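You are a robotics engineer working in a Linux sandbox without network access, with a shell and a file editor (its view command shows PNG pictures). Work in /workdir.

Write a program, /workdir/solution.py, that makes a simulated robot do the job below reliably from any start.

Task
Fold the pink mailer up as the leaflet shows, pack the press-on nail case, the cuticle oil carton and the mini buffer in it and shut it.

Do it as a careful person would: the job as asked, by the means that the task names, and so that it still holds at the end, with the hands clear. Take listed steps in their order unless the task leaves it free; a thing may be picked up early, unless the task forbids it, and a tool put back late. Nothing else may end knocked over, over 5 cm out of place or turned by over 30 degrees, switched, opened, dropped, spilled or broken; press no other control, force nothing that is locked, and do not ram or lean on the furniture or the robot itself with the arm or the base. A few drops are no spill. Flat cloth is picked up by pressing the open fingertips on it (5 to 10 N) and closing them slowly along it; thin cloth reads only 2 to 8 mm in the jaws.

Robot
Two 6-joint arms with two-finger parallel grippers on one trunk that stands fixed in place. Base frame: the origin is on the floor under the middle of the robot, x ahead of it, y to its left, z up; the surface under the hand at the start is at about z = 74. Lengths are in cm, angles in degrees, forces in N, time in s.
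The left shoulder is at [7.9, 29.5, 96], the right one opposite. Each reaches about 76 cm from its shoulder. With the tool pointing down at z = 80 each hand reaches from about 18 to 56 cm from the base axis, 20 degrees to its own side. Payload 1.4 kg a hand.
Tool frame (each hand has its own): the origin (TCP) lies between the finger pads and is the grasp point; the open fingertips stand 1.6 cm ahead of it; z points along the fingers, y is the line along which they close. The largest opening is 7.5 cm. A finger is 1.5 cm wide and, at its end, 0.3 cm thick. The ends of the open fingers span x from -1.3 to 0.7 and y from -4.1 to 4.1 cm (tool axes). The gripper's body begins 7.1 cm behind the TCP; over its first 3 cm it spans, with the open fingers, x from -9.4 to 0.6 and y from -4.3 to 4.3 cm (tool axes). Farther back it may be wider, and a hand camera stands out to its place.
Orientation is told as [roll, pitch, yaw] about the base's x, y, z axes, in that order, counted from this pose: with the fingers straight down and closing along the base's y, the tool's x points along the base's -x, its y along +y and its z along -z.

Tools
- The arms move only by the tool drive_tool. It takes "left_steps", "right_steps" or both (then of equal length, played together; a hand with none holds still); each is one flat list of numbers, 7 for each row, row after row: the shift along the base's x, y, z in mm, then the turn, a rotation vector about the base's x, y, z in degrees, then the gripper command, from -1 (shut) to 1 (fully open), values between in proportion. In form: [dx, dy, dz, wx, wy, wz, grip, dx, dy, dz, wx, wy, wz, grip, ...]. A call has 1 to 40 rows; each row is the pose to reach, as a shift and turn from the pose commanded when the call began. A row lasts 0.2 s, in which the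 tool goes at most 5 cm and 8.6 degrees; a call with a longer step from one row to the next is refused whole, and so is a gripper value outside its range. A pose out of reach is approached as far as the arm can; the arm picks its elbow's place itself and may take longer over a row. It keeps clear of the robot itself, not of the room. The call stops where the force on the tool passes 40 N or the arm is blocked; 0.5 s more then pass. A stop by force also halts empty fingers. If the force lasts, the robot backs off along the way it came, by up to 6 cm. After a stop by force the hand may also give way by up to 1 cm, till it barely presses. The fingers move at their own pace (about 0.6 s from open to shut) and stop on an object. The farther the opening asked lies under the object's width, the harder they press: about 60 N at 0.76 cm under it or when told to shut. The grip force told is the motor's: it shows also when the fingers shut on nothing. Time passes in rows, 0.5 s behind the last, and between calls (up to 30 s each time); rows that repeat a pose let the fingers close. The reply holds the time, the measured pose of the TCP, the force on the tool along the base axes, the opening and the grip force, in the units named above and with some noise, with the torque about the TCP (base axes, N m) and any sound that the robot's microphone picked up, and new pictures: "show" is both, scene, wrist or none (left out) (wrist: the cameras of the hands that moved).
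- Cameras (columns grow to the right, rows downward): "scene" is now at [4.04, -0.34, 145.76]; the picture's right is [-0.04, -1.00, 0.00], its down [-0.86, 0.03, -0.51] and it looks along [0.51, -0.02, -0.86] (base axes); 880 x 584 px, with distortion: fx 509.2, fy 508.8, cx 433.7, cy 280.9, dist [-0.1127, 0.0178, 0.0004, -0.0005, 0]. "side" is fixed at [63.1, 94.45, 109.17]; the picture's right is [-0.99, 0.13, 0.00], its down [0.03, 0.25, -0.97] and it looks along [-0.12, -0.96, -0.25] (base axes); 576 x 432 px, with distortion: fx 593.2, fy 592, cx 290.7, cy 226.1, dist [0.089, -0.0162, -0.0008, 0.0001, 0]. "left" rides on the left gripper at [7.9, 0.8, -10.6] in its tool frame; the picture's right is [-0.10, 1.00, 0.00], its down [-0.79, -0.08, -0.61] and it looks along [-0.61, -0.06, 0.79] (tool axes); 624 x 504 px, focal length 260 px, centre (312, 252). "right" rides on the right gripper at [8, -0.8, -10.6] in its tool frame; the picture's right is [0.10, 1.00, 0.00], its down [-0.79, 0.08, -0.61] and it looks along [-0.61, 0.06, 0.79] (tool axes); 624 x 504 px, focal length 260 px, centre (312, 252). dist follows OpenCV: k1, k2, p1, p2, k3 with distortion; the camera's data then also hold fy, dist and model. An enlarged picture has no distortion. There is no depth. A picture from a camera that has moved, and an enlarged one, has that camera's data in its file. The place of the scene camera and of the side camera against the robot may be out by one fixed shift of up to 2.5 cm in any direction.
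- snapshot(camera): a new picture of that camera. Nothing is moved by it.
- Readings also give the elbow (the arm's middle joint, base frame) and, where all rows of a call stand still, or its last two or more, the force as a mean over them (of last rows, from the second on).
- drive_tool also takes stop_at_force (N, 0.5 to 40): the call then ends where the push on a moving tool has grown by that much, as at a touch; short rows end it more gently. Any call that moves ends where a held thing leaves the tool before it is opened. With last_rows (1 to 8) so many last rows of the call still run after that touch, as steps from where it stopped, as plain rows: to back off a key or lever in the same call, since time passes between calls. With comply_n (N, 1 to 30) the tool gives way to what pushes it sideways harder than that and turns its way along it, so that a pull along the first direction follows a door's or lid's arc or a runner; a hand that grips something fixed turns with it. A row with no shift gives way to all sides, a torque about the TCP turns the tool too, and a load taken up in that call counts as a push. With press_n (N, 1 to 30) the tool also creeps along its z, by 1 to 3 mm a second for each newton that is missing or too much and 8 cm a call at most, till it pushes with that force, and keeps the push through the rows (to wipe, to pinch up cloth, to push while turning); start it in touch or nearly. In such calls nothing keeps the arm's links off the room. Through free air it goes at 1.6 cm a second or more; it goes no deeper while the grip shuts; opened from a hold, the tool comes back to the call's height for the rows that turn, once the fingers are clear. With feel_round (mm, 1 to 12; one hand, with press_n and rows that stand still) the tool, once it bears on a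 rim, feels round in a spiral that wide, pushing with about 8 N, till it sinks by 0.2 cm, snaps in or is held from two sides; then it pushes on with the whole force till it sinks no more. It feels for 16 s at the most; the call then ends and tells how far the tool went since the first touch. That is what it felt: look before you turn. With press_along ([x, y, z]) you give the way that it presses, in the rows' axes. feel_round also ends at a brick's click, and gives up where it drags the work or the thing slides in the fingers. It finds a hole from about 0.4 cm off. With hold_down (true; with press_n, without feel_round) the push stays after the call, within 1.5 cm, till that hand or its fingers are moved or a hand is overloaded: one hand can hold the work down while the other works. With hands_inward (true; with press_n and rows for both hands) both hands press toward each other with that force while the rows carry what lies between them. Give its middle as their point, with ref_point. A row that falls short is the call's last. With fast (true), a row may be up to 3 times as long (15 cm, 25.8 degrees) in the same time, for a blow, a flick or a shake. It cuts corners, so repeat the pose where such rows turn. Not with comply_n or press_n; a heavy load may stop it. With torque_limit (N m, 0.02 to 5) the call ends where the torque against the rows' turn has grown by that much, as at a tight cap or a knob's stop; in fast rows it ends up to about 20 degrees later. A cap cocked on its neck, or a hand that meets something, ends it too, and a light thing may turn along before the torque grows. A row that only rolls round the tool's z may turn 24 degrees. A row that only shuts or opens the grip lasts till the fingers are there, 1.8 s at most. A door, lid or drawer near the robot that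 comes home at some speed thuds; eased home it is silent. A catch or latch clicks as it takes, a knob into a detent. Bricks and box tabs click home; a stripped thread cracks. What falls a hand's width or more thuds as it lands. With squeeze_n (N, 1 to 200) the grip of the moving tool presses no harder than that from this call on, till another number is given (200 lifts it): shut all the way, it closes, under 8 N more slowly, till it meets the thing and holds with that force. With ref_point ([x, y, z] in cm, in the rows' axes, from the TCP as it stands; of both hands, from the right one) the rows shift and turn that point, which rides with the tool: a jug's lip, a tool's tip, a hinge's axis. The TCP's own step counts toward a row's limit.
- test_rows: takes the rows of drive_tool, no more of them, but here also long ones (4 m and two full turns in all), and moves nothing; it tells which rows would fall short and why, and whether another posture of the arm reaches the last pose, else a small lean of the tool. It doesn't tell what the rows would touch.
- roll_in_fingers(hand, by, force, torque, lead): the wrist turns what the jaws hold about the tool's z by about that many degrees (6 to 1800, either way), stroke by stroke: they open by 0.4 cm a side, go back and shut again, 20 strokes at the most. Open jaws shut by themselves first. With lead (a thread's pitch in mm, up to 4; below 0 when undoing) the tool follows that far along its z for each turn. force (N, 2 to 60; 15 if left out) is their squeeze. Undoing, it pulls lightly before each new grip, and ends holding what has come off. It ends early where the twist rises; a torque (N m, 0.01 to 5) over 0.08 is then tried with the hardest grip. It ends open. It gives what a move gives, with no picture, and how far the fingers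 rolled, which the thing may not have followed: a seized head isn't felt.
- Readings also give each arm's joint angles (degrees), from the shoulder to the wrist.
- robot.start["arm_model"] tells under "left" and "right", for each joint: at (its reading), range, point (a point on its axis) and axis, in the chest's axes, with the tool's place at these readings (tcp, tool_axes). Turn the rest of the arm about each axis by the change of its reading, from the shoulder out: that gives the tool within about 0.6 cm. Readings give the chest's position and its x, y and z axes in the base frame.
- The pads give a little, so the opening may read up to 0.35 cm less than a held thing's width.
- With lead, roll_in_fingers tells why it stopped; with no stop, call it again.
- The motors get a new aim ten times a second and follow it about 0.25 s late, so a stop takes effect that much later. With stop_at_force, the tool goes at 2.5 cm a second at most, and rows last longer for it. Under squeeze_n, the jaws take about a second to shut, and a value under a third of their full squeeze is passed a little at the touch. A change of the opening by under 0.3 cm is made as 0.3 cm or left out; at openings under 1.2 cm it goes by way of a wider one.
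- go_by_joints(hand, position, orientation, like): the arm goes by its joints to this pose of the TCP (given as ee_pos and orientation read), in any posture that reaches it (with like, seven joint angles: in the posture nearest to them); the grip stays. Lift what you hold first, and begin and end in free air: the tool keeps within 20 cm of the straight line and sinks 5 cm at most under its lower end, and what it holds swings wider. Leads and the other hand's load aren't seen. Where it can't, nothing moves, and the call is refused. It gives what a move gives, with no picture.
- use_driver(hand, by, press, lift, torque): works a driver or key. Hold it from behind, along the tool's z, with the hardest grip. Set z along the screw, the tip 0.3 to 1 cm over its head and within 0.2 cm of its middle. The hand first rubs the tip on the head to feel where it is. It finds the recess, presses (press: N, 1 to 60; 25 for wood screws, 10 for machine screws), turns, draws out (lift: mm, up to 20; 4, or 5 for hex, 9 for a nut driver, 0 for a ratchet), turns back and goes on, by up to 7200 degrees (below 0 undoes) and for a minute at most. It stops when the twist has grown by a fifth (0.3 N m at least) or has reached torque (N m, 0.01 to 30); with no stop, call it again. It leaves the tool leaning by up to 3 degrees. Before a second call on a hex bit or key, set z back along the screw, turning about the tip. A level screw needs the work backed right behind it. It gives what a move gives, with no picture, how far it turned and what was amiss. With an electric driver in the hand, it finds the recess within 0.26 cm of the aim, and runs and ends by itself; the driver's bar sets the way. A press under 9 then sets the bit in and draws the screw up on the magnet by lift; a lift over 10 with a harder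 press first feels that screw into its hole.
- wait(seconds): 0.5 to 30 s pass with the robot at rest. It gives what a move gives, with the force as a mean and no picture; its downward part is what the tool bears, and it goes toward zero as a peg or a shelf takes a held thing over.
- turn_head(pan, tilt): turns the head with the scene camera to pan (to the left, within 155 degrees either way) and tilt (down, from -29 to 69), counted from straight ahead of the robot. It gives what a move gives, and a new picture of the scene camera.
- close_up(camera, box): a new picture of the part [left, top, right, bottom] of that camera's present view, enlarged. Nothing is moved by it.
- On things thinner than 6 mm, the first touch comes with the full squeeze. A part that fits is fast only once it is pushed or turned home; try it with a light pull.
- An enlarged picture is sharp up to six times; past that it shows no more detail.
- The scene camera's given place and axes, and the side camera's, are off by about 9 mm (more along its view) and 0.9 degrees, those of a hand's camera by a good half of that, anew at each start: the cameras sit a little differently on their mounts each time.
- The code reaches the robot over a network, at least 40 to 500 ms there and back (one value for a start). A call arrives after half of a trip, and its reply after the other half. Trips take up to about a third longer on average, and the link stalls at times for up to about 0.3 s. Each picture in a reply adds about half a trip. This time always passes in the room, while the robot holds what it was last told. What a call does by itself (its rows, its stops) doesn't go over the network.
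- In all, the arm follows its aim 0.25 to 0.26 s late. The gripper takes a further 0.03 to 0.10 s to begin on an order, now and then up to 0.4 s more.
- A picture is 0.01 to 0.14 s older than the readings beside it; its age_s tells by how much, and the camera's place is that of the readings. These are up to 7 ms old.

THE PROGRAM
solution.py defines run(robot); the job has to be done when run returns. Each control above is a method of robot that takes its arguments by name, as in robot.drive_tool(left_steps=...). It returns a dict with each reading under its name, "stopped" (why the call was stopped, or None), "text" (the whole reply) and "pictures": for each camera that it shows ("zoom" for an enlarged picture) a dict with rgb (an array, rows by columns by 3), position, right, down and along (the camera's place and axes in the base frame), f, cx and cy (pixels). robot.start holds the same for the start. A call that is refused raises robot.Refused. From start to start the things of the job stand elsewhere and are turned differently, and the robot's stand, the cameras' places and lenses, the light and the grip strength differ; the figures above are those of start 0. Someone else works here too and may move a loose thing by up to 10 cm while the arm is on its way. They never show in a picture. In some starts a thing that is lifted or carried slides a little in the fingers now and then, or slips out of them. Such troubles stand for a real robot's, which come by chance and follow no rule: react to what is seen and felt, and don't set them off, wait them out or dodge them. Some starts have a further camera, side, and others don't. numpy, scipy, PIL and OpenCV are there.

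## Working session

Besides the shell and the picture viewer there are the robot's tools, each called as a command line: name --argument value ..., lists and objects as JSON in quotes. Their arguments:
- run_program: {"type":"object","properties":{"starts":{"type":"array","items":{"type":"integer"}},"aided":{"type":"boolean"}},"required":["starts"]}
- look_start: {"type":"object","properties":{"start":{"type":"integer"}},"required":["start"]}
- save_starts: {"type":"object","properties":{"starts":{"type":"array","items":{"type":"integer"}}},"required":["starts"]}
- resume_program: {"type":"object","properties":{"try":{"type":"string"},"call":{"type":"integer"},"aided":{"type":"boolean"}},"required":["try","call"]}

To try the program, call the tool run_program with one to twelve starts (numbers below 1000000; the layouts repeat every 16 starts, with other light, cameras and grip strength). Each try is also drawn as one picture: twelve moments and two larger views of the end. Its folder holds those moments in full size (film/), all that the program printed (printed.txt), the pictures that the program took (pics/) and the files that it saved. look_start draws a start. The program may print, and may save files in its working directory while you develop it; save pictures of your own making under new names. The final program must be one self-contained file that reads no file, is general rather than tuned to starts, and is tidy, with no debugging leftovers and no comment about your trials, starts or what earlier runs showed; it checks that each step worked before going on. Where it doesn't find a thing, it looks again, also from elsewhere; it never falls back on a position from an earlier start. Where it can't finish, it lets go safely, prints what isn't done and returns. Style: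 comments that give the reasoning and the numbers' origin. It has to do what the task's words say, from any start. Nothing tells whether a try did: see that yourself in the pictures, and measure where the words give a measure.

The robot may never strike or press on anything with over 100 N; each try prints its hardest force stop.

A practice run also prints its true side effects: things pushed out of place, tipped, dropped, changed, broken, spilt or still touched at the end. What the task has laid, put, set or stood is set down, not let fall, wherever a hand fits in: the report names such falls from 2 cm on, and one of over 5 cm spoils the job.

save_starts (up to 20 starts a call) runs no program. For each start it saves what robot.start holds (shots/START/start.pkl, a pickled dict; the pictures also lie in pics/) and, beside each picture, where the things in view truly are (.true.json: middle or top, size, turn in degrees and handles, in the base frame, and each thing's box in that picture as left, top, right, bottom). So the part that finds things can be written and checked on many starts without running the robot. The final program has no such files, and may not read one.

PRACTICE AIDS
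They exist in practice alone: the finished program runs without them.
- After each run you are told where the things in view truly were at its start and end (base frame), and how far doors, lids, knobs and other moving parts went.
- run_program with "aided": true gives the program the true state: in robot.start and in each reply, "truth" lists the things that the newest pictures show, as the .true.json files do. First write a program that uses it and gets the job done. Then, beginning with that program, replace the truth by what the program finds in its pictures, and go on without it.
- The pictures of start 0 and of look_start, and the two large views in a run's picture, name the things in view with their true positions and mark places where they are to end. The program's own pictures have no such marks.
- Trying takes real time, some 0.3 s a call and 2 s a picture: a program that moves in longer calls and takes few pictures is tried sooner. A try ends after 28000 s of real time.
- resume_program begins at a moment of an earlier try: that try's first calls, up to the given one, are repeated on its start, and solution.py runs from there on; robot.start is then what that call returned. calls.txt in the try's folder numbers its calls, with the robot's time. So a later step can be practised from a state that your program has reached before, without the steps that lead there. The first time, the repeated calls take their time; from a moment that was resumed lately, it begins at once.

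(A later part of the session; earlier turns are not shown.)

```bash
cd /workdir/src; cat d_model.py e_see.py
```

```text
# ---------------------------------------------------------------- the mailer

CARD = 0.3


def blank():
    """Panel -> (parent, a point of its crease, the way out from it, outline), measured on the flat blank.

    u runs to the right and v to the back, from the middle of the base.
    """
    def box(u0, u1, v0, v1):
        return [(u0, v0), (u1, v0), (u1, v1), (u0, v1)]
    tuck = [(-8.17, 23.6), (8.17, 23.6), (8.17, 27.3), (7.5, 28.65), (6.1, 29.3), (-6.1, 29.3), (-7.5, 28.65), (-8.17, 27.3)]
    ear = [(9.5, 6.1), (14.95, 6.1), (14.95, 10.3), (12.35, 11.75), (9.5, 11.75)]
    wing = [(8.73 + 5.27 * k, 12.4 + 5.0 * k ** 1.8) for k in np.linspace(0, 1, 6)] + [(14, 21.1), (8.73, 23)]
    inner = [(16.82, -5.6), (22.85, -5.3), (22.85, 5.3), (16.82, 5.6)]
    panels = {'base': (None, (0, 0), (1, 0), box(-9.82, 9.82, -5.9, 5.9)),
              'front': ('base', (0, -5.9), (0, -1), box(-9.48, 9.48, -12.2, -5.9)),
              'back': ('base', (0, 5.9), (0, 1), box(-9.48, 9.48, 5.9, 12.2)),
              'lid': ('back', (0, 12.2), (0, 1), box(-8.73, 8.73, 12.2, 23.6)),
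              'tuck': ('lid', (0, 23.6), (0, 1), tuck)}
    for side, s in (('R', 1), ('L', -1)):
        for name, parent, crease, outline in (('fear', 'front', 9.5, [(u, -v) for u, v in ear]), ('bear', 'back', 9.5, ear),
                                              ('wing', 'lid', 8.73, wing), ('outer', 'base', 9.82, box(9.82, 16.12, -5.9, 5.9)),
                                              ('top', 'outer' + side, 16.12, box(16.12, 16.82, -5.6, 5.6)),
                                              ('inner', 'top' + side, 16.82, inner)):
            panels[name + side] = parent, (s * crease, 0), (s, 0), [(s * u, v) for u, v in outline]
    return panels


def half_planes(outline):
    """Inward normals and offsets of a convex outline's sides."""
    P = vec(outline)
    N = unit((np.roll(P, -1, 0) - P)[:, ::-1] * (-1, 1))
    N *= np.sign(dot(P.mean(0) - P, N))[:, None]
    return N.T, dot(P, N)


PANELS = blank()
SIDES = {name: half_planes(panel[3]) for name, panel in PANELS.items()}
SIGN = {'R': 1, 'L': -1}


def wall_creases(side):
    return [name + side for name in ('outer', 'top', 'inner')]


def springs_back_to(bend):
    """The angle at which a crease rests after it was bent this far (a line through measured pairs)."""
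    return 0.62 * max(bend - 14, 0)


def bend_for(rest):
    return rest / 0.62 + 14


def crease_torque(length, bend, rest=0):
    """N cm that hold a crease of this length at an angle (from the hands' lag): elastic near its rest, then nearly even."""
    return length * (1.1 + 0.006 * bend) * min(1, (bend - rest) / (bend_for(abs(rest)) - abs(rest)))


class Mailer:
    """The middle and turn of the base, and the angle of every crease; the base's is how far it is rocked back."""

    name = 'pink mailer'

    def __init__(self, centre, yaw, **angles):
        self.centre, self.yaw = vec(centre[0], centre[1], TABLE), yaw
        self.pose = np.r_[self.centre[:2], yaw]
        self.angle = {name: float(angles.get(name, 0)) for name in PANELS}
        self.R = rot(UP, yaw)
        self.u, self.v = self.R[:, 0], self.R[:, 1]
        rocked = self.R @ rot((-1, 0, 0), self.angle['base'])
        self.frames = {'base': (rocked, self.at(0, 5.9, CARD / 2) - 5.9 * rocked[:, 1])}

    def but(self, **angles):
        return Mailer(self.centre, self.yaw, **{**self.angle, **angles})

    def stands(self, side):
        """Whether a side wall is rolled in. One that is not held by its tabs springs much farther open."""
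        outer, top, inner = (self.angle[name] for name in wall_creases(side))
        return outer > 75 and top + inner > 140

    def settled(self):
        """A crease that seems to be open by less than can be measured lies flat, and a side wall squares all that it holds."""
        square = [name for side in SIGN if self.stands(side) for name in (*wall_creases(side), 'fear' + side, 'bear' + side, 'front', 'back')]
        return self.but(**{**{name: 0 for name, angle in self.angle.items() if abs(angle) < 7}, **dict.fromkeys(square, 90)})

    def moved(self, centre, yaw):
        return Mailer(centre, yaw, **self.angle)

    def at(self, u, v, z=0.0):
        return self.centre + self.R @ vec(u, v, z)

    def local(self, p):
        return (p - self.centre) @ self.R

    def frame(self, name):
        """Turn and shift that take a panel from the flat blank to where it is."""
        if name not in self.frames:
            parent, crease, out, _ = PANELS[name]
            R, t = self.frame(parent)
            Q = R @ rot((out[1], -out[0], 0), self.angle[name])
            self.frames[name] = Q, t + (R - Q) @ vec(*crease, 0)
        return self.frames[name]

    def on(self, name, uv, over=0.0):
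        """Where points of the blank are, so far over the middle of the card."""
        R, t = self.frame(name)
        return t + vec(uv) @ R[:, :2].T + over * R[:, 2]

    def across(self, name):
        """The way from a panel's crease to its free edge, and the way that it faces."""
        R = self.frame(name)[0]
        return R @ vec(*PANELS[name][2], 0), R[:, 2]

    def crease(self, name):
        """A point of a panel's crease, the way out from it on the flat, and the way that the panel first rises."""
        parent, point, out, _ = PANELS[name]
        R = self.frame(parent)[0]
        return self.on(parent, point), R @ vec(*out, 0), R[:, 2]

    def outline(self, name):
        return self.on(name, PANELS[name][3])

    def shapes(self):
        return [self.outline(name) for name in PANELS]

    def rims(self):
        return np.concatenate([P + k * (np.roll(P, 1, 0) - P) for P in self.shapes() for k in (0, .25, .5, .75)])

    def beside(self, name, X):
        """How far points lie outside a panel's outline (below 0: inside), and how far over its middle."""
        R, t = self.frame(name)
        L, (N, offset) = (X - t) @ R, SIDES[name]
        return (offset - L[..., :2] @ N).max(-1), L[..., 2]

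    def gap(self, name, X):
        outside, over = self.beside(name, X)
        return np.hypot(np.maximum(outside, 0), over) - CARD / 2


# ---------------------------------------------------------------- seeing the mailer

def edge_samples(pitch=0.7):
    """Points along the blank's cut edges and creases: panel's number, place, direction, and the way that a cut faces."""
    rows = []
    for k, (name, (parent, crease, out, outline)) in enumerate(PANELS.items()):
        for a, b in zip(vec(outline), np.roll(outline, -1, 0)):
            def along(point, way):
                return abs((a - point) @ way) + abs((b - point) @ way) < 0.02
            if not any(child[0] == name and along(*child[1:3]) for child in PANELS.values()):
                n, facing = max(1, round(norm(b - a) / pitch)), unit(b - a)[::-1] * (-1, 1)
                facing *= 0 if parent and along(crease, out) else np.sign((a - np.mean(outline, 0)) @ facing)
                rows += [(k, *(a + (b - a) * (i + .5) / n), *unit(b - a), *facing) for i in range(n)]
    return vec(rows)


def carried_by(name):
    return {name}.union(*[carried_by(child) for child, panel in PANELS.items() if panel[0] == name])


SAMPLES = edge_samples()
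MOVES_WITH = {name: np.isin(SAMPLES[:, 0], [list(PANELS).index(n) for n in carried_by(name)]) for name in PANELS}


def card_depth(mailer, eye, X):
    """Where the rays from the eye through X first meet card, as a share of the way to X (inf: nowhere)."""
    first = np.full(len(X), np.inf)
    for name, (N, offset) in SIDES.items():
        R, t = mailer.frame(name)
        start, rays = (eye - t) @ R, (X - eye) @ R
        k = (np.sign(start[2]) * CARD / 2 - start[2]) / (rays[:, 2] + 1e-9)
        hit = (k > 0) & ((start[:2] + k[:, None] * rays[:, :2]) @ N > offset).all(1)
        first = np.where(hit, np.minimum(first, k), first)
    return first


def colours(rgb, blur=0.9):
    """Pinkness, yellowness and lightness. As logarithms they change by a mere constant with light and colour cast."""
    r, g, b = np.moveaxis(np.log(cv2.GaussianBlur(rgb.astype(np.float32), (0, 0), blur) + 12), -1, 0)
    return r + b - 2 * g, r - b, (r + g + b) / 3


# The model's edges as a camera sees them: number of the sample, place, pixel, normal in the picture (off the card),
# whether it is on the outline, how wide its cut face looks in cm, and its share where several lie on one spot.
Edges = namedtuple('Edges', 'i X px N rim cut share')


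class View:
    """A picture made ready for fitting. turn (about the pivot) and shift put its camera's place right."""

    def __init__(self, picture, pivot=None, balls=()):
        self.given, self.rgb = picture, picture['rgb']
        self.pivot = picture['position'] if pivot is None else pivot
        self.turn, self.shift = np.eye(3), np.zeros(3)
        self.pink, self.yellow, self.light = colours(self.rgb)
        self.red, self.blind = (self.pink + self.yellow) / 2, np.zeros_like(self.pink)
        ring = np.outer(cos(np.arange(0, 360, 30)), picture['right']) + np.outer(sin(np.arange(0, 360, 30)), picture['down'])
        for X, r in balls:
            ray = X - picture['position']
            if ray @ picture['along'] > max(0.45 * norm(ray), r):
                cv2.fillConvexPoly(self.blind, np.int32(project(picture, X + 1.15 * r * ring)), 1)

    @property
    def camera(self):
        return {**self.given, 'position': self.pivot + self.turn @ (self.given['position'] - self.pivot) + self.shift,
                **{k: self.turn @ self.given[k] for k in ('right', 'down', 'along')}}

    def scale(self, X):
        """Pixels to the centimetre."""
        cam = self.camera
        return cam['f'] / np.median((X - cam['position']) @ cam['along'])

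    def edges(self, mailer):
        cam = self.camera
        eye, (X, T, out) = cam['position'], np.zeros((3, len(SAMPLES), 3))
        for k, name in enumerate(PANELS):
            (R, t), i = mailer.frame(name), SAMPLES[:, 0] == k
            X[i] = t + SAMPLES[i, 1:3] @ R[:, :2].T + R[:, 2] * np.sign((eye - t) @ R[:, 2]) * CARD / 2
            T[i], out[i] = SAMPLES[i, 3:5] @ R[:, :2].T, SAMPLES[i, 5:7] @ R[:, :2].T
        px = project(cam, X)
        i = np.flatnonzero((unit(X - eye) @ cam['along'] > 0.45) & (px > 4).all(1) & (px + 5 < self.pink.shape[::-1]).all(1))
        X, T, px, cut = X[i], T[i], px[i], CARD * dot(out[i], unit(eye - X[i])).clip(0)
        side = unit(np.cross(X - eye, T))
        here, one, other = card_depth(mailer, eye, np.r_[X, X + side * .45, X - side * .45]).reshape(3, -1)
        seen = (here > 1 - 0.35 / norm(X - eye)) & (np.isfinite(np.minimum(one, other)) | (cut > 0.2))
        side *= np.where(np.isinf(one) == np.isinf(other), np.sign(dot(side, out[i]) + 1e-9), np.where(np.isinf(one), 1, -1))[:, None]
        N = unit((project(cam, X + T * .1) - px)[:, ::-1] * (-1, 1))
        N *= np.sign(dot(project(cam, X + side * .1) - px, N))[:, None]
        rays = unit(X - eye)[seen]
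        crowd = np.maximum(1 - np.sqrt(np.abs(2 - 2 * rays @ rays.T)) * norm(X - eye)[seen] / 0.5, 0).sum(0)
        return Edges(*(a[seen] for a in (i, X, px, N, np.isinf(one) != np.isinf(other), cut)), 1 / crowd)

    def evidence(self, edges, reach):
        """How much like each edge the picture looks (0 to 1; nan: hidden) up to reach cm beside it, and the pixels to a step."""
        scale, (px, N, cut) = self.scale(edges.X), (a[:, None] for a in (edges.px, edges.N, edges.cut))
        step = max(0.6, 0.06 * scale)
        n, k = int(reach * scale / step) + 1, round(max(0.27 * scale, 3) / step)
        offsets = np.arange(-n - k, n + k + 1)[:, None] * step

        def profile(image, by=0.0, slides=(-.7, 0, .7), border=cv2.BORDER_REPLICATE):
            lines = [px + N * (offsets + by) + N[..., ::-1] * (-s * k * step, s * k * step) for s in slides]
            return np.mean([cv2.remap(image, np.float32(m), None, cv2.INTER_LINEAR, borderMode=border, borderValue=1) for m in lines], 0)

        def change(values, by):
            return values[:, k - by:len(offsets) - k - by] - values[:, k + by:len(offsets) - k + by]

        def likeness(strength):
            return strength.clip(0) ** 2 / (1 + strength ** 2)
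        pink, light, red = profile(self.pink), profile(self.light), profile(self.red, cut[..., None] * scale / 2)
        # The outline is where the pink ends; an edge in front of other card is a step or a dark line in the lightness.
        furrow = (light[:, :-2 * k] + light[:, 2 * k:]) / 2 - light[:, k:-k]
        line = np.maximum(np.abs(change(light, 1)) / .16, furrow / .08) * (np.abs(change(pink, k)) < .25)
        border = np.where(edges.rim[:, None], likeness(change(pink, k // 2) / .09), 0.6 * likeness(line))
        # A cut face is white and black, and so less red than card or wood on either side.
        band, trust = likeness((np.minimum(red[:, :-2 * k], red[:, 2 * k:]) - red[:, k:-k]) / np.where(edges.rim[:, None], .03, .05)), np.clip(cut * scale - 1, 0, 1)
        both = border + trust * np.where(edges.rim[:, None], .3, .8) * (band - border)
        return np.where(profile(self.blind, 0, (0,), cv2.BORDER_CONSTANT)[:, k:-k] < .01, both, np.nan), step


def best_offsets(J, likeness, share, prior, wide, rng):
    """The changes z (in units of their spread) that bring the edges, which move by J z, onto what looks like them."""
    n, rows, z = likeness.shape[1] // 2, np.arange(len(J)), np.zeros(J.shape[1])
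    cover = np.eye(len(z))
    for blur in (6, 5, 4, 3, 2.5, 2) if wide else ():
        soft = cv2.GaussianBlur(cv2.dilate(np.float32(likeness), np.ones((1, int(blur) * 2 - 1))), (31, 1), blur / 1.5)
        soft, Z = np.pad(soft, ((0, 0), (1, 1)), constant_values=.1), rng.multivariate_normal(z, cover, 1500)
        score = soft[rows, np.clip(np.rint(Z @ J.T) + n + 1, 0, 2 * n + 2).astype(int)] @ share - 1.5 * dot(Z + prior, Z + prior)
        best = Z[np.argsort(-score)[:60]]
        z, cover = best.mean(0), np.cov(best.T) * 1.3 + 1e-4 * np.eye(len(z))
    offsets = np.arange(-n, n + 1)
    for width in np.geomspace(min(6, n / 2.5), 1.5, 8):
        near = np.exp(-.5 * ((offsets - (J @ z)[:, None]) / width) ** 2)
        pull = near * likeness ** 2
        aim = pull @ offsets / (pull.sum(1) + 1e-9)
        weight = share * pull.sum(1) / (pull.sum(1) + 0.05 * near.sum(1) + 1e-9) / (4 * max(width, 2) ** 2)
        H = J.T @ (J * weight[:, None]) + np.eye(len(z))
        z = np.linalg.solve(H, J.T @ (weight * aim) - prior)
    return z


def fit(view, mailer, turn=0, shift=0, place=0, yaw=0, reach=2.5, **creases):
    """Fit the camera, the base and the creases to a picture; the arguments tell how unsure each is.

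    Gives the mailer, and the share of its outline that was found.
    """
    spread = vec([turn] * 3 + [shift] * 3 + [place] * 2 + [yaw] + list(creases.values())) + 1e-3
    total, rng = 0 * spread, np.random.default_rng(0)
    for search in (reach, 1.0, 0.4):
        i, X, px, N, rim, _, share = edges = view.edges(mailer)
        if len(i) < 12:
            return mailer, 0.0
        cam, (likeness, step) = view.camera, view.evidence(edges, search)
        G = np.stack([dot(project(cam, X + e * .05) - px, N) / .05 for e in np.eye(3)], 1) / step

        def about(point):
            return np.radians(np.cross(X - point, G))
        J = [-about(view.pivot + view.shift), -G, G[:, :2], about(mailer.centre)[:, 2:]]
        for name in creases:
            point, out, up = mailer.crease(name)
            J.append((about(point) @ np.cross(out, up) * MOVES_WITH[name][i])[:, None])
        J = np.hstack(J) * spread
        z = best_offsets(J, np.nan_to_num(likeness, nan=.1), share, total / spread, search > 1.5, rng)
        d = z * spread
        total += d
        view.turn, view.shift = spin(d[:3]) @ view.turn, view.shift + d[3:6]
        mailer = mailer.moved(mailer.centre[:2] + d[6:8], mailer.yaw + d[8])
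        mailer = mailer.but(**{name: mailer.angle[name] + a for name, a in zip(creases, d[9:])})
    n = likeness.shape[1] // 2
    found = likeness[np.arange(len(i)), np.clip(np.rint(J @ z) + n, 0, 2 * n).astype(int)][rim]
    return mailer, share[rim] @ (found > .4) / max(share[rim] @ np.isfinite(found), 10)


def agreement(view, mailer, within=0.15):
    """Each edge sample that the picture bears out, within so many cm, counts for the model; each other one against it."""
    edges = view.edges(mailer)
    if not len(edges.i):
        return 0.0
    return np.nansum(edges.share * (view.evidence(edges, within)[0].max(1) - np.where(edges.rim | (edges.cut > 0.15), .4, .2)))


def likely_angles(mailer, name, spread, step):
    low, high = {'lid': (-90, 92), 'win': (-15, 125), 'tuc': (-15, 125), 'fea': (-45, 115), 'bea': (-45, 115)}.get(name[:3], (0, 96))
    return np.unique(np.clip(mailer.angle[name] + np.arange(-4 * spread, 4 * spread + 1, step), low, high))


def with_angles(mailer, angles):
    """The two creases of a side wall's narrow top bend alike."""
    return mailer.but(**{twin: angle for name, angle in angles for twin in (name, name.replace('inner', 'top'))})


def scan(views, mailer, **creases):
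    """Try one or two creases at all angles that they may have, for a bend that failed leaves them far from the expected ones."""
    def merit(state):
        return (sum(agreement(view, state, 0.15 * len(creases) ** 2) for view in views)
                - sum(abs(state.angle[name] - mailer.angle[name]) / spread for name, spread in creases.items()))
    choices = product(*(likely_angles(mailer, name, spread, 4 * len(creases)) for name, spread in creases.items()))
    return max((with_angles(mailer, zip(creases, choice)) for choice in choices), key=merit)


def doubts(mailer, spread, **creases):
    """How unsure the creases are: some by name, and all that are neither flat nor held square, for these shift in handling."""
    return {**{name: spread for name, angle in mailer.angle.items() if angle % 90 and not name.startswith('top')}, **creases}


def refine(views, mailer, **creases):
    """Scan the creases: first those in doubt that hang on each other together, then each by itself."""
    for pair in (('back', 'lid'), ('lid', 'tuck'), ('outerL', 'innerL'), ('outerR', 'innerR')):
        if all(name in creases for name in pair):
            mailer = scan(views, mailer, **{name: creases[name] for name in pair})
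            mailer = fit(views[-1], mailer, reach=1, **dict.fromkeys(pair, 5))[0]
    for name, spread in doubts(mailer, 6, **creases).items():
        if name in creases or name not in ('back', 'lid'):
            mailer = scan(views, mailer, **{name: spread})
    return mailer


def mount_error(picture, p, R, opening):
    """The shift of a hand's camera (tool axes) that puts the open fingertips where it shows them; None if unclear."""
    tips, found = p + vec([(0.6, s * (opening / 2 + .15), TIP) for s in (-1, 1)]) @ R.T, []
    red = cv2.GaussianBlur(picture['rgb'][..., 0].astype(np.float32), (0, 0), 0.7)
    for x, y in np.int32(project(picture, tips)):
        window = red[y - 30:y + 45, x - 30:x + 30]
        ground, finger = np.median(window[:8]), np.percentile(window, 5)
        dark = cv2.morphologyEx(np.uint8(window < .55 * finger + .45 * ground), cv2.MORPH_OPEN, np.ones((3, 3)))
        n, labels = cv2.connectedComponents(dark)
        rows, columns = np.nonzero(labels == 1 + np.argmax(np.bincount(labels[-1], minlength=n + 1)[1:]))
        if ground < 1.7 * finger + 10 or len(rows) < 100 or rows.min() < 3 or (rows <= rows.min() + 3).sum() > 45:
            return None
        found.append((x - 30 + columns[rows <= rows.min() + 2].mean(), y - 30.5 + rows.min()))
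    best = least_squares(lambda d: (project({**picture, 'position': picture['position'] + R @ d}, tips) - found).ravel(), np.zeros(3))
    return best.x if np.abs(best.fun).max() < 2.5 and norm(best.x) < 2 else None
```

```bash
cd /workdir/src; cat f_find.py g_plan.py
```

```text
# ---------------------------------------------------------------- finding things on the table

class Map:
    """A level square seen from above; rows run along x and columns along y."""

    def __init__(self, middle, half, cell):
        self.middle, self.cell, self.n = middle, cell, int(half / cell)

    def points(self):
        k = np.arange(-self.n, self.n + 1) * self.cell
        return self.middle + np.stack(np.broadcast_arrays(k[:, None], k, 0), -1)

    def of(self, view, image):
        """What an image holds at each cell; 0 where that is out of sight."""
        P, cam = self.points(), view.camera
        px = np.where((unit(P - cam['position']) @ cam['along'])[..., None] > 0.5, project(cam, P), -9)
        return cv2.remap(np.float32(image * (1 - view.blind)), np.float32(px), None, cv2.INTER_LINEAR)

    def cells(self, P):
        return ((P - self.middle) / self.cell + self.n)[..., :2]

    def read(self, image, P):
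        return image[tuple(np.moveaxis(np.clip(np.rint(self.cells(P)), 0, 2 * self.n).astype(int), -1, 0))]

    def shadow(self, view, shapes):
        """The cells that convex shapes hide from a camera."""
        eye, mask = view.camera['position'], np.zeros((2 * self.n + 1,) * 2, np.uint8)
        for P in shapes:
            cells = self.cells(eye + (P - eye) * (self.middle[2] - eye[2]) / (P[:, 2:] - eye[2]))
            cv2.fillConvexPoly(mask, cv2.convexHull(np.int32(16 * cells[:, ::-1])), 1, shift=4)
        return mask


def disc(radius):
    return cv2.getStructuringElement(cv2.MORPH_ELLIPSE, (2 * radius + 1,) * 2)


def match(view, votes, thing, radius, yaws, cell):
    """Slide and turn a thing until its shapes cover votes of 1 with votes of -1 around. Gives it and a score up to 1."""
    middle = np.r_[thing.centre[:2], np.median(np.concatenate(thing.shapes())[:, 2])]
    size = 1.3 * norm(np.concatenate(thing.shapes()) - middle).max() + 6 * cell
    small, large, best = Map(middle, size, cell), Map(middle, size + radius, cell), (-np.inf, thing)
    ground = large.of(view, np.clip(votes, -1, 1))
    if thing.name == CASE:
        # Glare on its glossy lid pales the colours, so they count by how far they stand out from those around.
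        ground -= cv2.GaussianBlur(ground, (0, 0), 0.7 / cell)
        ground /= np.sqrt(cv2.GaussianBlur(ground ** 2, (0, 0), 0.7 / cell)) + 0.01
    # Where glare or a finger leaves several places equally good, the nearest wins.
    strayed = 0.03 * (norm(large.points() - middle)[small.n:-small.n, small.n:-small.n] / radius) ** 2
    for yaw in yaws:
        inside = small.shadow(view, thing.moved(thing.centre, yaw).shapes())
        ring = cv2.dilate(inside, disc(3)) - inside
        kernel = cv2.GaussianBlur(np.float32(inside / max(inside.sum(), 1) - ring / max(ring.sum(), 1)) / 2, (0, 0), 0.7)
        _, score, _, at = cv2.minMaxLoc(cv2.matchTemplate(ground, kernel, cv2.TM_CCORR) - strayed)
        if score > best[0]:
            best = score, thing.moved(middle[:2] + (vec(at[::-1]) - large.n + small.n) * cell, yaw)
    return best[::-1]


def wood_colour(view):
    """Pinkness and yellowness of the table, the most yellow large thing before the robot. Other colours count from these."""
    pink, yellow, seen = (Map(vec(52, 0, TABLE), 33, 1).of(view, image) for image in (view.pink, view.yellow, 1))
    order = np.argsort((2 * pink - yellow)[seen > .99])
    return [np.median(image[seen > .99][order[len(order) // 20:len(order) // 3]]) for image in (pink, yellow)]


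TRAY, CASE, CARTON, BUFFER = 'order tray', 'press-on nail case', 'cuticle oil carton', 'mini buffer'
SIZES = {TRAY: vec(16, 21, 1.2), CASE: vec(8.5, 5.2, 1.6), CARTON: vec(11, 1.8, 1.7), BUFFER: vec(7.5, 2.4, 1.6)}
TRAY_FLOOR = 0.4
# The case is as white as the tray, so it is found by the red and yellow nails on its label: middle and half width of each.
NAILS = [(a, b, width) for a, width in ((-3.25, .54), (0, .47), (3.25, .35)) for b in (1.42, -0.64)]


def votes_for(name, pink, yellow):
    """Above 0 where the colour, counted from the table's, is a thing's. Each limit lies half way to the nearest other colour."""
    if name == TRAY:
        return np.minimum(np.maximum(2 * pink - yellow - .2, -pink - .1), 2 * (.17 - pink)) / .1
    if name == CARTON:
        return np.minimum(-pink - .11, .45 - yellow) / .06
    if name == BUFFER:
        return np.minimum(pink - .2, -yellow - .29) / .07
    return np.minimum(pink - .14, .6 - pink) / .04


class Thing:
    """The tray or one of the goods; centre is the middle of its underside."""

    def __init__(self, name, centre, yaw):
        self.name, self.size, self.centre, self.yaw, self.R = name, SIZES[name], centre, yaw, rot(UP, yaw)

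    def moved(self, centre, yaw):
        return Thing(self.name, np.r_[centre, self.centre[len(centre):]], yaw)

    def at(self, shares):
        return self.centre + (vec(shares) * self.size) @ self.R.T

    def corners(self):
        return self.at(list(product((-.5, .5), (-.5, .5), (0, 1))))

    def shapes(self):
        if self.name != CASE:
            return [self.corners()]
        k = np.arange(0, 360, 30)
        return [self.at(np.stack([a + width * cos(k), b + 0.88 * sin(k), self.size[2] + 0 * k], 1) / self.size) for a, b, width in NAILS]

    def underside(self):
        return self.at(list(product(np.linspace(-.5, .5, 7), np.linspace(-.5, .5, 7 if self.name == TRAY else 2), (0,))))

    def gap(self, X):
        return box_gap((X - self.centre) @ self.R, self.size * (-.5, -.5, -9), self.size * (.5, .5, 1))


def find(view, wood, thing, radius, turn=180):
    """Search for the mailer or a thing near where it is believed to be: first roughly, then closely."""
    votes = view.red / 2 if thing.name == CASE else votes_for(thing.name, view.pink - wood[0], view.yellow - wood[1])
    cell = 0.25 if thing.name in (CASE, CARTON, BUFFER) else 0.8
    thing, _ = match(view, votes, thing, radius, thing.yaw + np.arange(-turn, turn, 6), cell)
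    return match(view, votes, thing, 1 + radius / 5, thing.yaw + np.arange(-6, 7), 0.4 * cell)


class Table:
    """The table's edge and its free part. One picture tells no height, so all behind that part counts as 30 cm tall."""

    def __init__(self, view, wood, mailer, tray):
        self.map = Map(vec(55, -5, TABLE), 65, 0.5)
        pink, yellow, light = (self.map.of(view, cv2.GaussianBlur(image, (0, 0), 1.2)) for image in (view.pink, view.yellow, view.light))
        seen, grey = self.map.of(view, 1) > .99, 2 * (pink - wood[0]) - (yellow - wood[1])
        # Glare and shade change the wood's colour gradually; the floor and all that stands on the table begin with a step.
        step = sum(k * cv2.morphologyEx(image, cv2.MORPH_GRADIENT, disc(1)) for k, image in ((1.5, yellow), (1, light)))
        even = seen & (step < 0.075 + 1.5 * np.median(step[seen & (grey < .06)]))
        n, patches = cv2.connectedComponents(cv2.erode(np.uint8(even), disc(2)))
        wooden = cv2.dilate(np.uint8(np.isin(patches, [k for k in range(1, n) if np.percentile(grey[patches == k], 25) < 0.15])), disc(3))
        work = cv2.dilate(self.map.shadow(view, mailer.shapes() + tray.shapes()), disc(1))
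        # An edge of the table is a line that has nearly all the wood on one side and runs along it for 18 cm.
        border, cells = self.outline(wooden | work)[:, 0, ::-1], np.moveaxis(np.indices(seen.shape), 0, -1)
        in_sight = cv2.erode(np.uint8(seen & (work == 0)), disc(4))[tuple(border.T)]
        self.inside = np.full(seen.shape, 30.0)
        for normal in arm_plane(np.arange(0, 360, 0.5))[0][:, :2]:
            offset = np.percentile(border @ normal, 98)
            if in_sight[abs(offset - border @ normal) < 1.5].sum() * self.map.cell > 18:
                self.inside = np.minimum(self.inside, (offset + 1 - cells @ normal) * self.map.cell)
        glare = seen & (grey < np.where(light > np.percentile(light[wooden > 0], 15), 0.32, 0.1)) & (self.inside > 0)
        free = cv2.fillPoly(0 * work, [self.outline(wooden | work | glare)], 1)
        behind = cv2.morphologyEx((np.maximum.accumulate(free) - free) * seen, cv2.MORPH_OPEN, disc(8))
        self.free = self.map.cell * np.subtract(*(cv2.distanceTransform(m, cv2.DIST_L2, 5).clip(0, 999) for m in (1 - behind, behind)))

    @staticmethod
    def outline(mask):
        mask = cv2.morphologyEx(cv2.morphologyEx(mask, cv2.MORPH_CLOSE, disc(3)), cv2.MORPH_OPEN, disc(3))
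        return max(cv2.findContours(mask, cv2.RETR_EXTERNAL, cv2.CHAIN_APPROX_NONE)[0], key=cv2.contourArea)

    def gap(self, X):
        """Beyond the edge a finger would find nothing to stand on, so that is out of bounds too."""
        height = X[..., 2] - TABLE
        return np.minimum(np.maximum(self.map.read(self.free, X), height - 30), np.maximum(self.map.read(self.inside, X), 3 * height - 2))


# ---------------------------------------------------------------- planning

ROOMY = 2.5                                      # more clearance than this is no better
CHEST = vec(-50, -50, 78.5), vec(17.1, 50, 86.4)  # the plate under the arms, and the centimetre round it that the robot guards
PARKED = {name: fk(name, vec(-25, 0, 75, 68, 90, 0)) for name in HANDS}  # high at the sides, out of the head's view
# A hand is steered by its fingertips, so a gap counts for more there than at the wrist. They may touch what they work on.
WORTH = np.r_[np.interp(BALLS[:, 2], (-8, 1.6), (1, 3)), np.ones(9)]
BULK = np.flatnonzero(np.r_[(BALLS[:, 3] > 1) | (BALLS[:, 2] > 1), np.ones(9)])  # the balls that can meet the other arm
AT_WORK = np.r_[np.where(BALLS[:, 2] > -3, 9, 0), np.zeros(9)]
PINCHING = np.where(np.arange(len(WORTH)) < FINGER_BALLS, 9, 0)


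def ball_gaps(X, r, Y, s):
    """The least gap between each set of balls X[i] and the balls Y."""
    squares = dot(X, X)[..., None] + dot(Y, Y) - 2 * X @ Y.T
    return (np.sqrt(np.maximum(squares, 0)) - s - r[:, None]).min((-1, -2))


def worry(room):
    """The cost of a clearance. Added up, these costs keep one narrow place from excusing another."""
    return 3 * np.exp(-np.clip(room, -9, 9) / 1.5)


def brace(steps):
    """A hand that presses the mailer down also pushes against half of the other's level push, or it would be dragged along."""
    return -0.5 * np.reshape([step.push + 0 * step.p for step in steps[2:]], (-1, 3)).mean(0) * (1, 1, 0)


class Space:
    """Where an arm may be: inside its limits, and clear of robot, table, mailer and whatever else stands there."""

    def __init__(self):
        self.table, self.things, self.loads = None, {}, {}
        self.bias = {name: np.zeros(6) for name in HANDS}

    def commanded(self, hand, P, R, push):
        """The joint angles that the robot is asked for. It is these that it keeps in range and clear of itself."""
        q = ik(hand, P, R)[0] - self.bias[hand]
        return q + give(hand, q, push + 0 * P)

    def bulk(self, hand, P, R, jaws, push):
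        X, r, _ = body(hand, *fk(hand, self.commanded(hand, P, R, push)), jaws)
        return np.float32(X[:, BULK]), np.float32(r[BULK])

    def reach(self, hand, P, R, push=ZERO):
        """The room to the joints' limits, 5 degrees to the centimetre."""
        room = (ik(hand, P, R, self.bias[hand])[1] - 3) / 5
        if push.any():
            q = self.commanded(hand, P, R, 1.2 * push)
            room = np.minimum(room, np.minimum(q - RANGES[:, 0], RANGES[:, 1] - q).min(-1) / 5 + 1.5)
        return room

    def gap(self, X, mailer, way=None):
        """How far points are from the table, the mailer and the low things. Panels that lie flat are part of the table."""
        gaps = {name: mailer.gap(name, X) for name in PANELS if mailer.outline(name)[:, 2].max() > TABLE + 0.7}
        gaps.update({name: thing.gap(X) for name, thing in self.things.items()}, table=X[..., 2] - TABLE)
        return np.min([gap + (way.allowance(name) if way else 0) for name, gap in gaps.items()], 0)

    def room(self, hand, P, R, jaws, mailer, way=None, other=None):
        """The clearance of poses in cm."""
        X, r, _ = body(hand, P, R, jaws)
        near, far = self.gap(X, mailer, way), np.minimum(box_gap(X, *CHEST), self.table.gap(X))
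        room = np.minimum(np.minimum((near - r) * WORTH, far - r).min(-1), self.reach(hand, P, R))
        if hand in self.loads:
            room = np.minimum(room, 1.5 * self.gap(P[:, None] + self.loads[hand] @ np.swapaxes(R, -1, -2), mailer).min(-1))
        return room if other is None else np.minimum(room, ball_gaps(X, r, *other) - 1)

    def rate(self, hand, steps, way, other=None):
        """The least clearance along the steps for each of the choices that they hold."""
        room = np.minimum(np.min([self.reach(hand, step.p, step.R, step.push) for step in steps], 0), ROOMY)
        for step in steps:
            i = np.flatnonzero(room > -0.5)
            room[i] = np.minimum(room[i], self.room(hand, step.p[i], step.R[i], step.jaws, step.mailer, way, other))
            if step.push.any():
                X, r = self.bulk(hand, step.p[i], step.R[i], step.jaws, (1.2 * step.push + 0 * step.p)[i])
                room[i] = np.minimum(room[i], (box_gap(X, *CHEST) - r).min(-1) - 0.3)
        return room

    def route(self, hand, start, goal, jaws, mailer, other):
        """Poses that lead from one pose to another through free air, and their least clearance."""
        def lifted(pose, rise, back):
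            p, R = pose
            return [(p + rise * k * (UP * (1 - back) - R[:, 2] * back), R) for k in (.25, .5, .75, 1)]
        lifts = [(0, 0), (4, 0), (4, 1), (9, 0), (9, 1)]
        vias = list(product((0, 6, 13, 22), (0, 0.35, 0.75)))
        parked, best = ik(hand, *PARKED[hand])[0], None
        for first, last, (rise, inward) in sorted(product(lifts, lifts, vias), key=lambda c: c[0][0] + c[1][0] + c[2][0] + 25 * c[2][1]):
            up, down = lifted(start, *first), lifted(goal, *last)[::-1]
            a, b = ik(hand, *up[-1])[0], ik(hand, *down[0])[0]
            p, R = fk(hand, (a + b) / 2 * (1 - inward) + parked * inward)
            via, k = ik(hand, p + rise * UP, R)[0], np.linspace(0, 1, 2 + int(np.abs(b - a).max() / 7 + rise / 2 + 10 * inward))[:, None]
            poses = up + list(zip(*fk(hand, a + (b - a) * k + 4 * k * (1 - k) * (via - (a + b) / 2)))) + down + [goal]
            P, R = map(np.array, zip(*poses))
            room = self.room(hand, P, R, jaws, mailer, None, other)
            # The ends are as close to things as the work needs; from there the clearance has to grow.
            wanted = np.min([np.full(len(P), 2.0)] + [room[i] + 0.3 * norm(P - P[i]) for i in (0, -1)], 0)
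            lack = (wanted - room).max() + max(0.0, min(room[0], 0) - room.min())
            if best is None or lack < best[0] - 0.1:
                best = lack, poses, room.min() - min(room[0], 0)
            if best[0] < 0.25:
                break
        return best[1:]


def turns(out, leans, tilts, twists):
    """Tool axes in the mailer's frame, and a cost: leaning toward out and along the crease, closing along out."""
    out = vec(*out, 0)
    lean, tilt, twist = vec(list(product(leans, tilts, twists))).T
    along = np.cross(UP, out)
    R = spin(np.outer(lean, along)) @ spin(np.outer(tilt, out)) @ spin(np.outer(twist, UP)) @ axes(-UP, along)
    return R, np.abs(lean - leans[0]) / 80 + np.abs(tilt) / 80 + np.abs(wrap(twist, 180)) / 200


def leaning(leans, headings=8, rolls=12):
    """Tool axes that lean by these angles in every direction and are rolled every way, and their leans."""
    lean, heading, roll = vec([c for c in product(leans, np.arange(headings) * 360 / headings, np.arange(rolls) * 360 / rolls)
                               if c[0] or not c[1]]).T
    return spin(arm_plane(heading)[0] * lean[:, None]) @ spin(np.outer(roll, UP)) @ axes(-UP, vec(1, 0, 0)), lean


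class Way:
    """A piece of work and the ways to do it. steps(mailer, turn, spot) gives its poses, for one choice or for many."""

    def __init__(self, steps, turned, spots, touching=(), pinched=None, cost=0.0, held_for=None):
        self.steps, self.touching, self.pinched, self.held_for = steps, touching, pinched, held_for
        self.turn, self.cost = np.repeat(turned[0], len(spots), 0), np.add.outer(turned[1], cost + np.zeros(len(spots))).ravel()
        self.spot = np.tile(vec(spots), (len(turned[0]), 1))

    def allowance(self, name):
        return PINCHING if name == self.pinched else AT_WORK * (name in self.touching)


class Plan:
    """One way, the hand that takes it, and the other hand's hold."""

    def __init__(self, way, i, hand, hold, room, score):
        self.way, self.i, self.hand, self.hold, self.room, self.score = way, i, hand, hold, room, score

    def steps(self, mailer):
        return list(self.way.steps(mailer, self.way.turn[self.i], self.way.spot[self.i]))


def alone(space, mailer, way, hand, other, like=None):
    """The best way for one hand beside the balls of the other arm, with the tool turned much like a given one."""
    steps = list(way.steps(mailer, way.turn, way.spot))
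    room = space.rate(hand, steps, way, other)
    score = -worry(room) - way.cost - (0 if like is None else norm(rotvec(steps[0].R @ like.T)) / 60)
    i = np.argmax(np.where(room > 0, score, room - 99))
    return Plan(way, i, hand, None, room[i], score[i])


def hold_options(space, mailer, holds, hand, states, held):
    """The holds that have room in all these states of the mailer, cheapest first: cost, room, way, number, pose, jaws and push."""
    options = []
    for hold in holds:
        first, second, *_, last = hold.steps(mailer, hold.turn, hold.spot)
        room = space.rate(hand, [first, second] + [last._replace(mailer=state) for state in states], hold)
        cost = hold.cost + worry(room) - 0.8 * (np.arange(len(room)) == held.i if held and held.way is hold and held.hand == hand else 0)
        options += [(cost[j], room[j], hold, j, last.p[j], last.R[j], last.jaws, last.push) for j in np.flatnonzero(room > -0.5)]
    return sorted(options, key=lambda option: option[0])[:400]


def choose(space, mailer, ways, holds, held=None):
    """The best pair of a way to work and a hold for the other hand. held is a hold that a hand has already."""
    best = None

    def beats(cost):
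        return -cost > (best.score + 0.03 if best else -99)
    for way, hand in product(ways, HANDS):
        steps = list(way.steps(mailer, way.turn, way.spot))
        room = space.rate(hand, steps, way)
        cost, steps = way.cost + worry(room), steps[:way.held_for]
        order = [i for i in np.argsort(cost) if room[i] > -0.5 and beats(cost[i])]
        # The cheapest choices are much alike, and may all be in the holder's way.
        order = order[:15] + order[15:215:1 + len(order[15:215]) // 45]
        if order and not holds:
            best = Plan(way, order[0], hand, None, room[order[0]], -cost[order[0]])
        options = order and hold_options(space, mailer, holds, OTHER[hand], [steps[k].mailer for k in (0, len(steps) // 2, -1)], held)
        if not options:
            continue
        costs, rooms, kinds, numbers, P, R, jaws, pushes = map(np.array, zip(*options))
        # The arms have to stay apart both as they are and as they are commanded.
        holder = [space.bulk(OTHER[hand], P, R, jaws, led * (pushes + brace(steps) * (pushes[:, 2:] < -15))) for led in (0, 1)]
        for i in order:
            j = np.flatnonzero(beats(costs + cost[i] + worry(4)))
            if len(j):
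                *poses, push = map(np.array, zip(*[(step.p[i], step.R[i], step.jaws, (step.push + 0 * step.p)[i]) for step in steps]))
                gaps = np.min([ball_gaps(Y[j], r, space.bulk(hand, *poses, led * push)[0].reshape(-1, 3), np.tile(r, len(steps))) - 1.2 - 0.8 * led
                               for led, (Y, r) in enumerate(holder)], 0)
                total = cost[i] + costs[j] + worry(np.minimum(gaps - 1, 4))
                k = np.argmin(total)
                if beats(total[k]):
                    hold = Plan(kinds[j[k]], numbers[j[k]], OTHER[hand], None, rooms[j[k]], 0)
                    best = Plan(way, i, hand, hold, min(room[i], hold.room, gaps[k]), -total[k])
    return best
```

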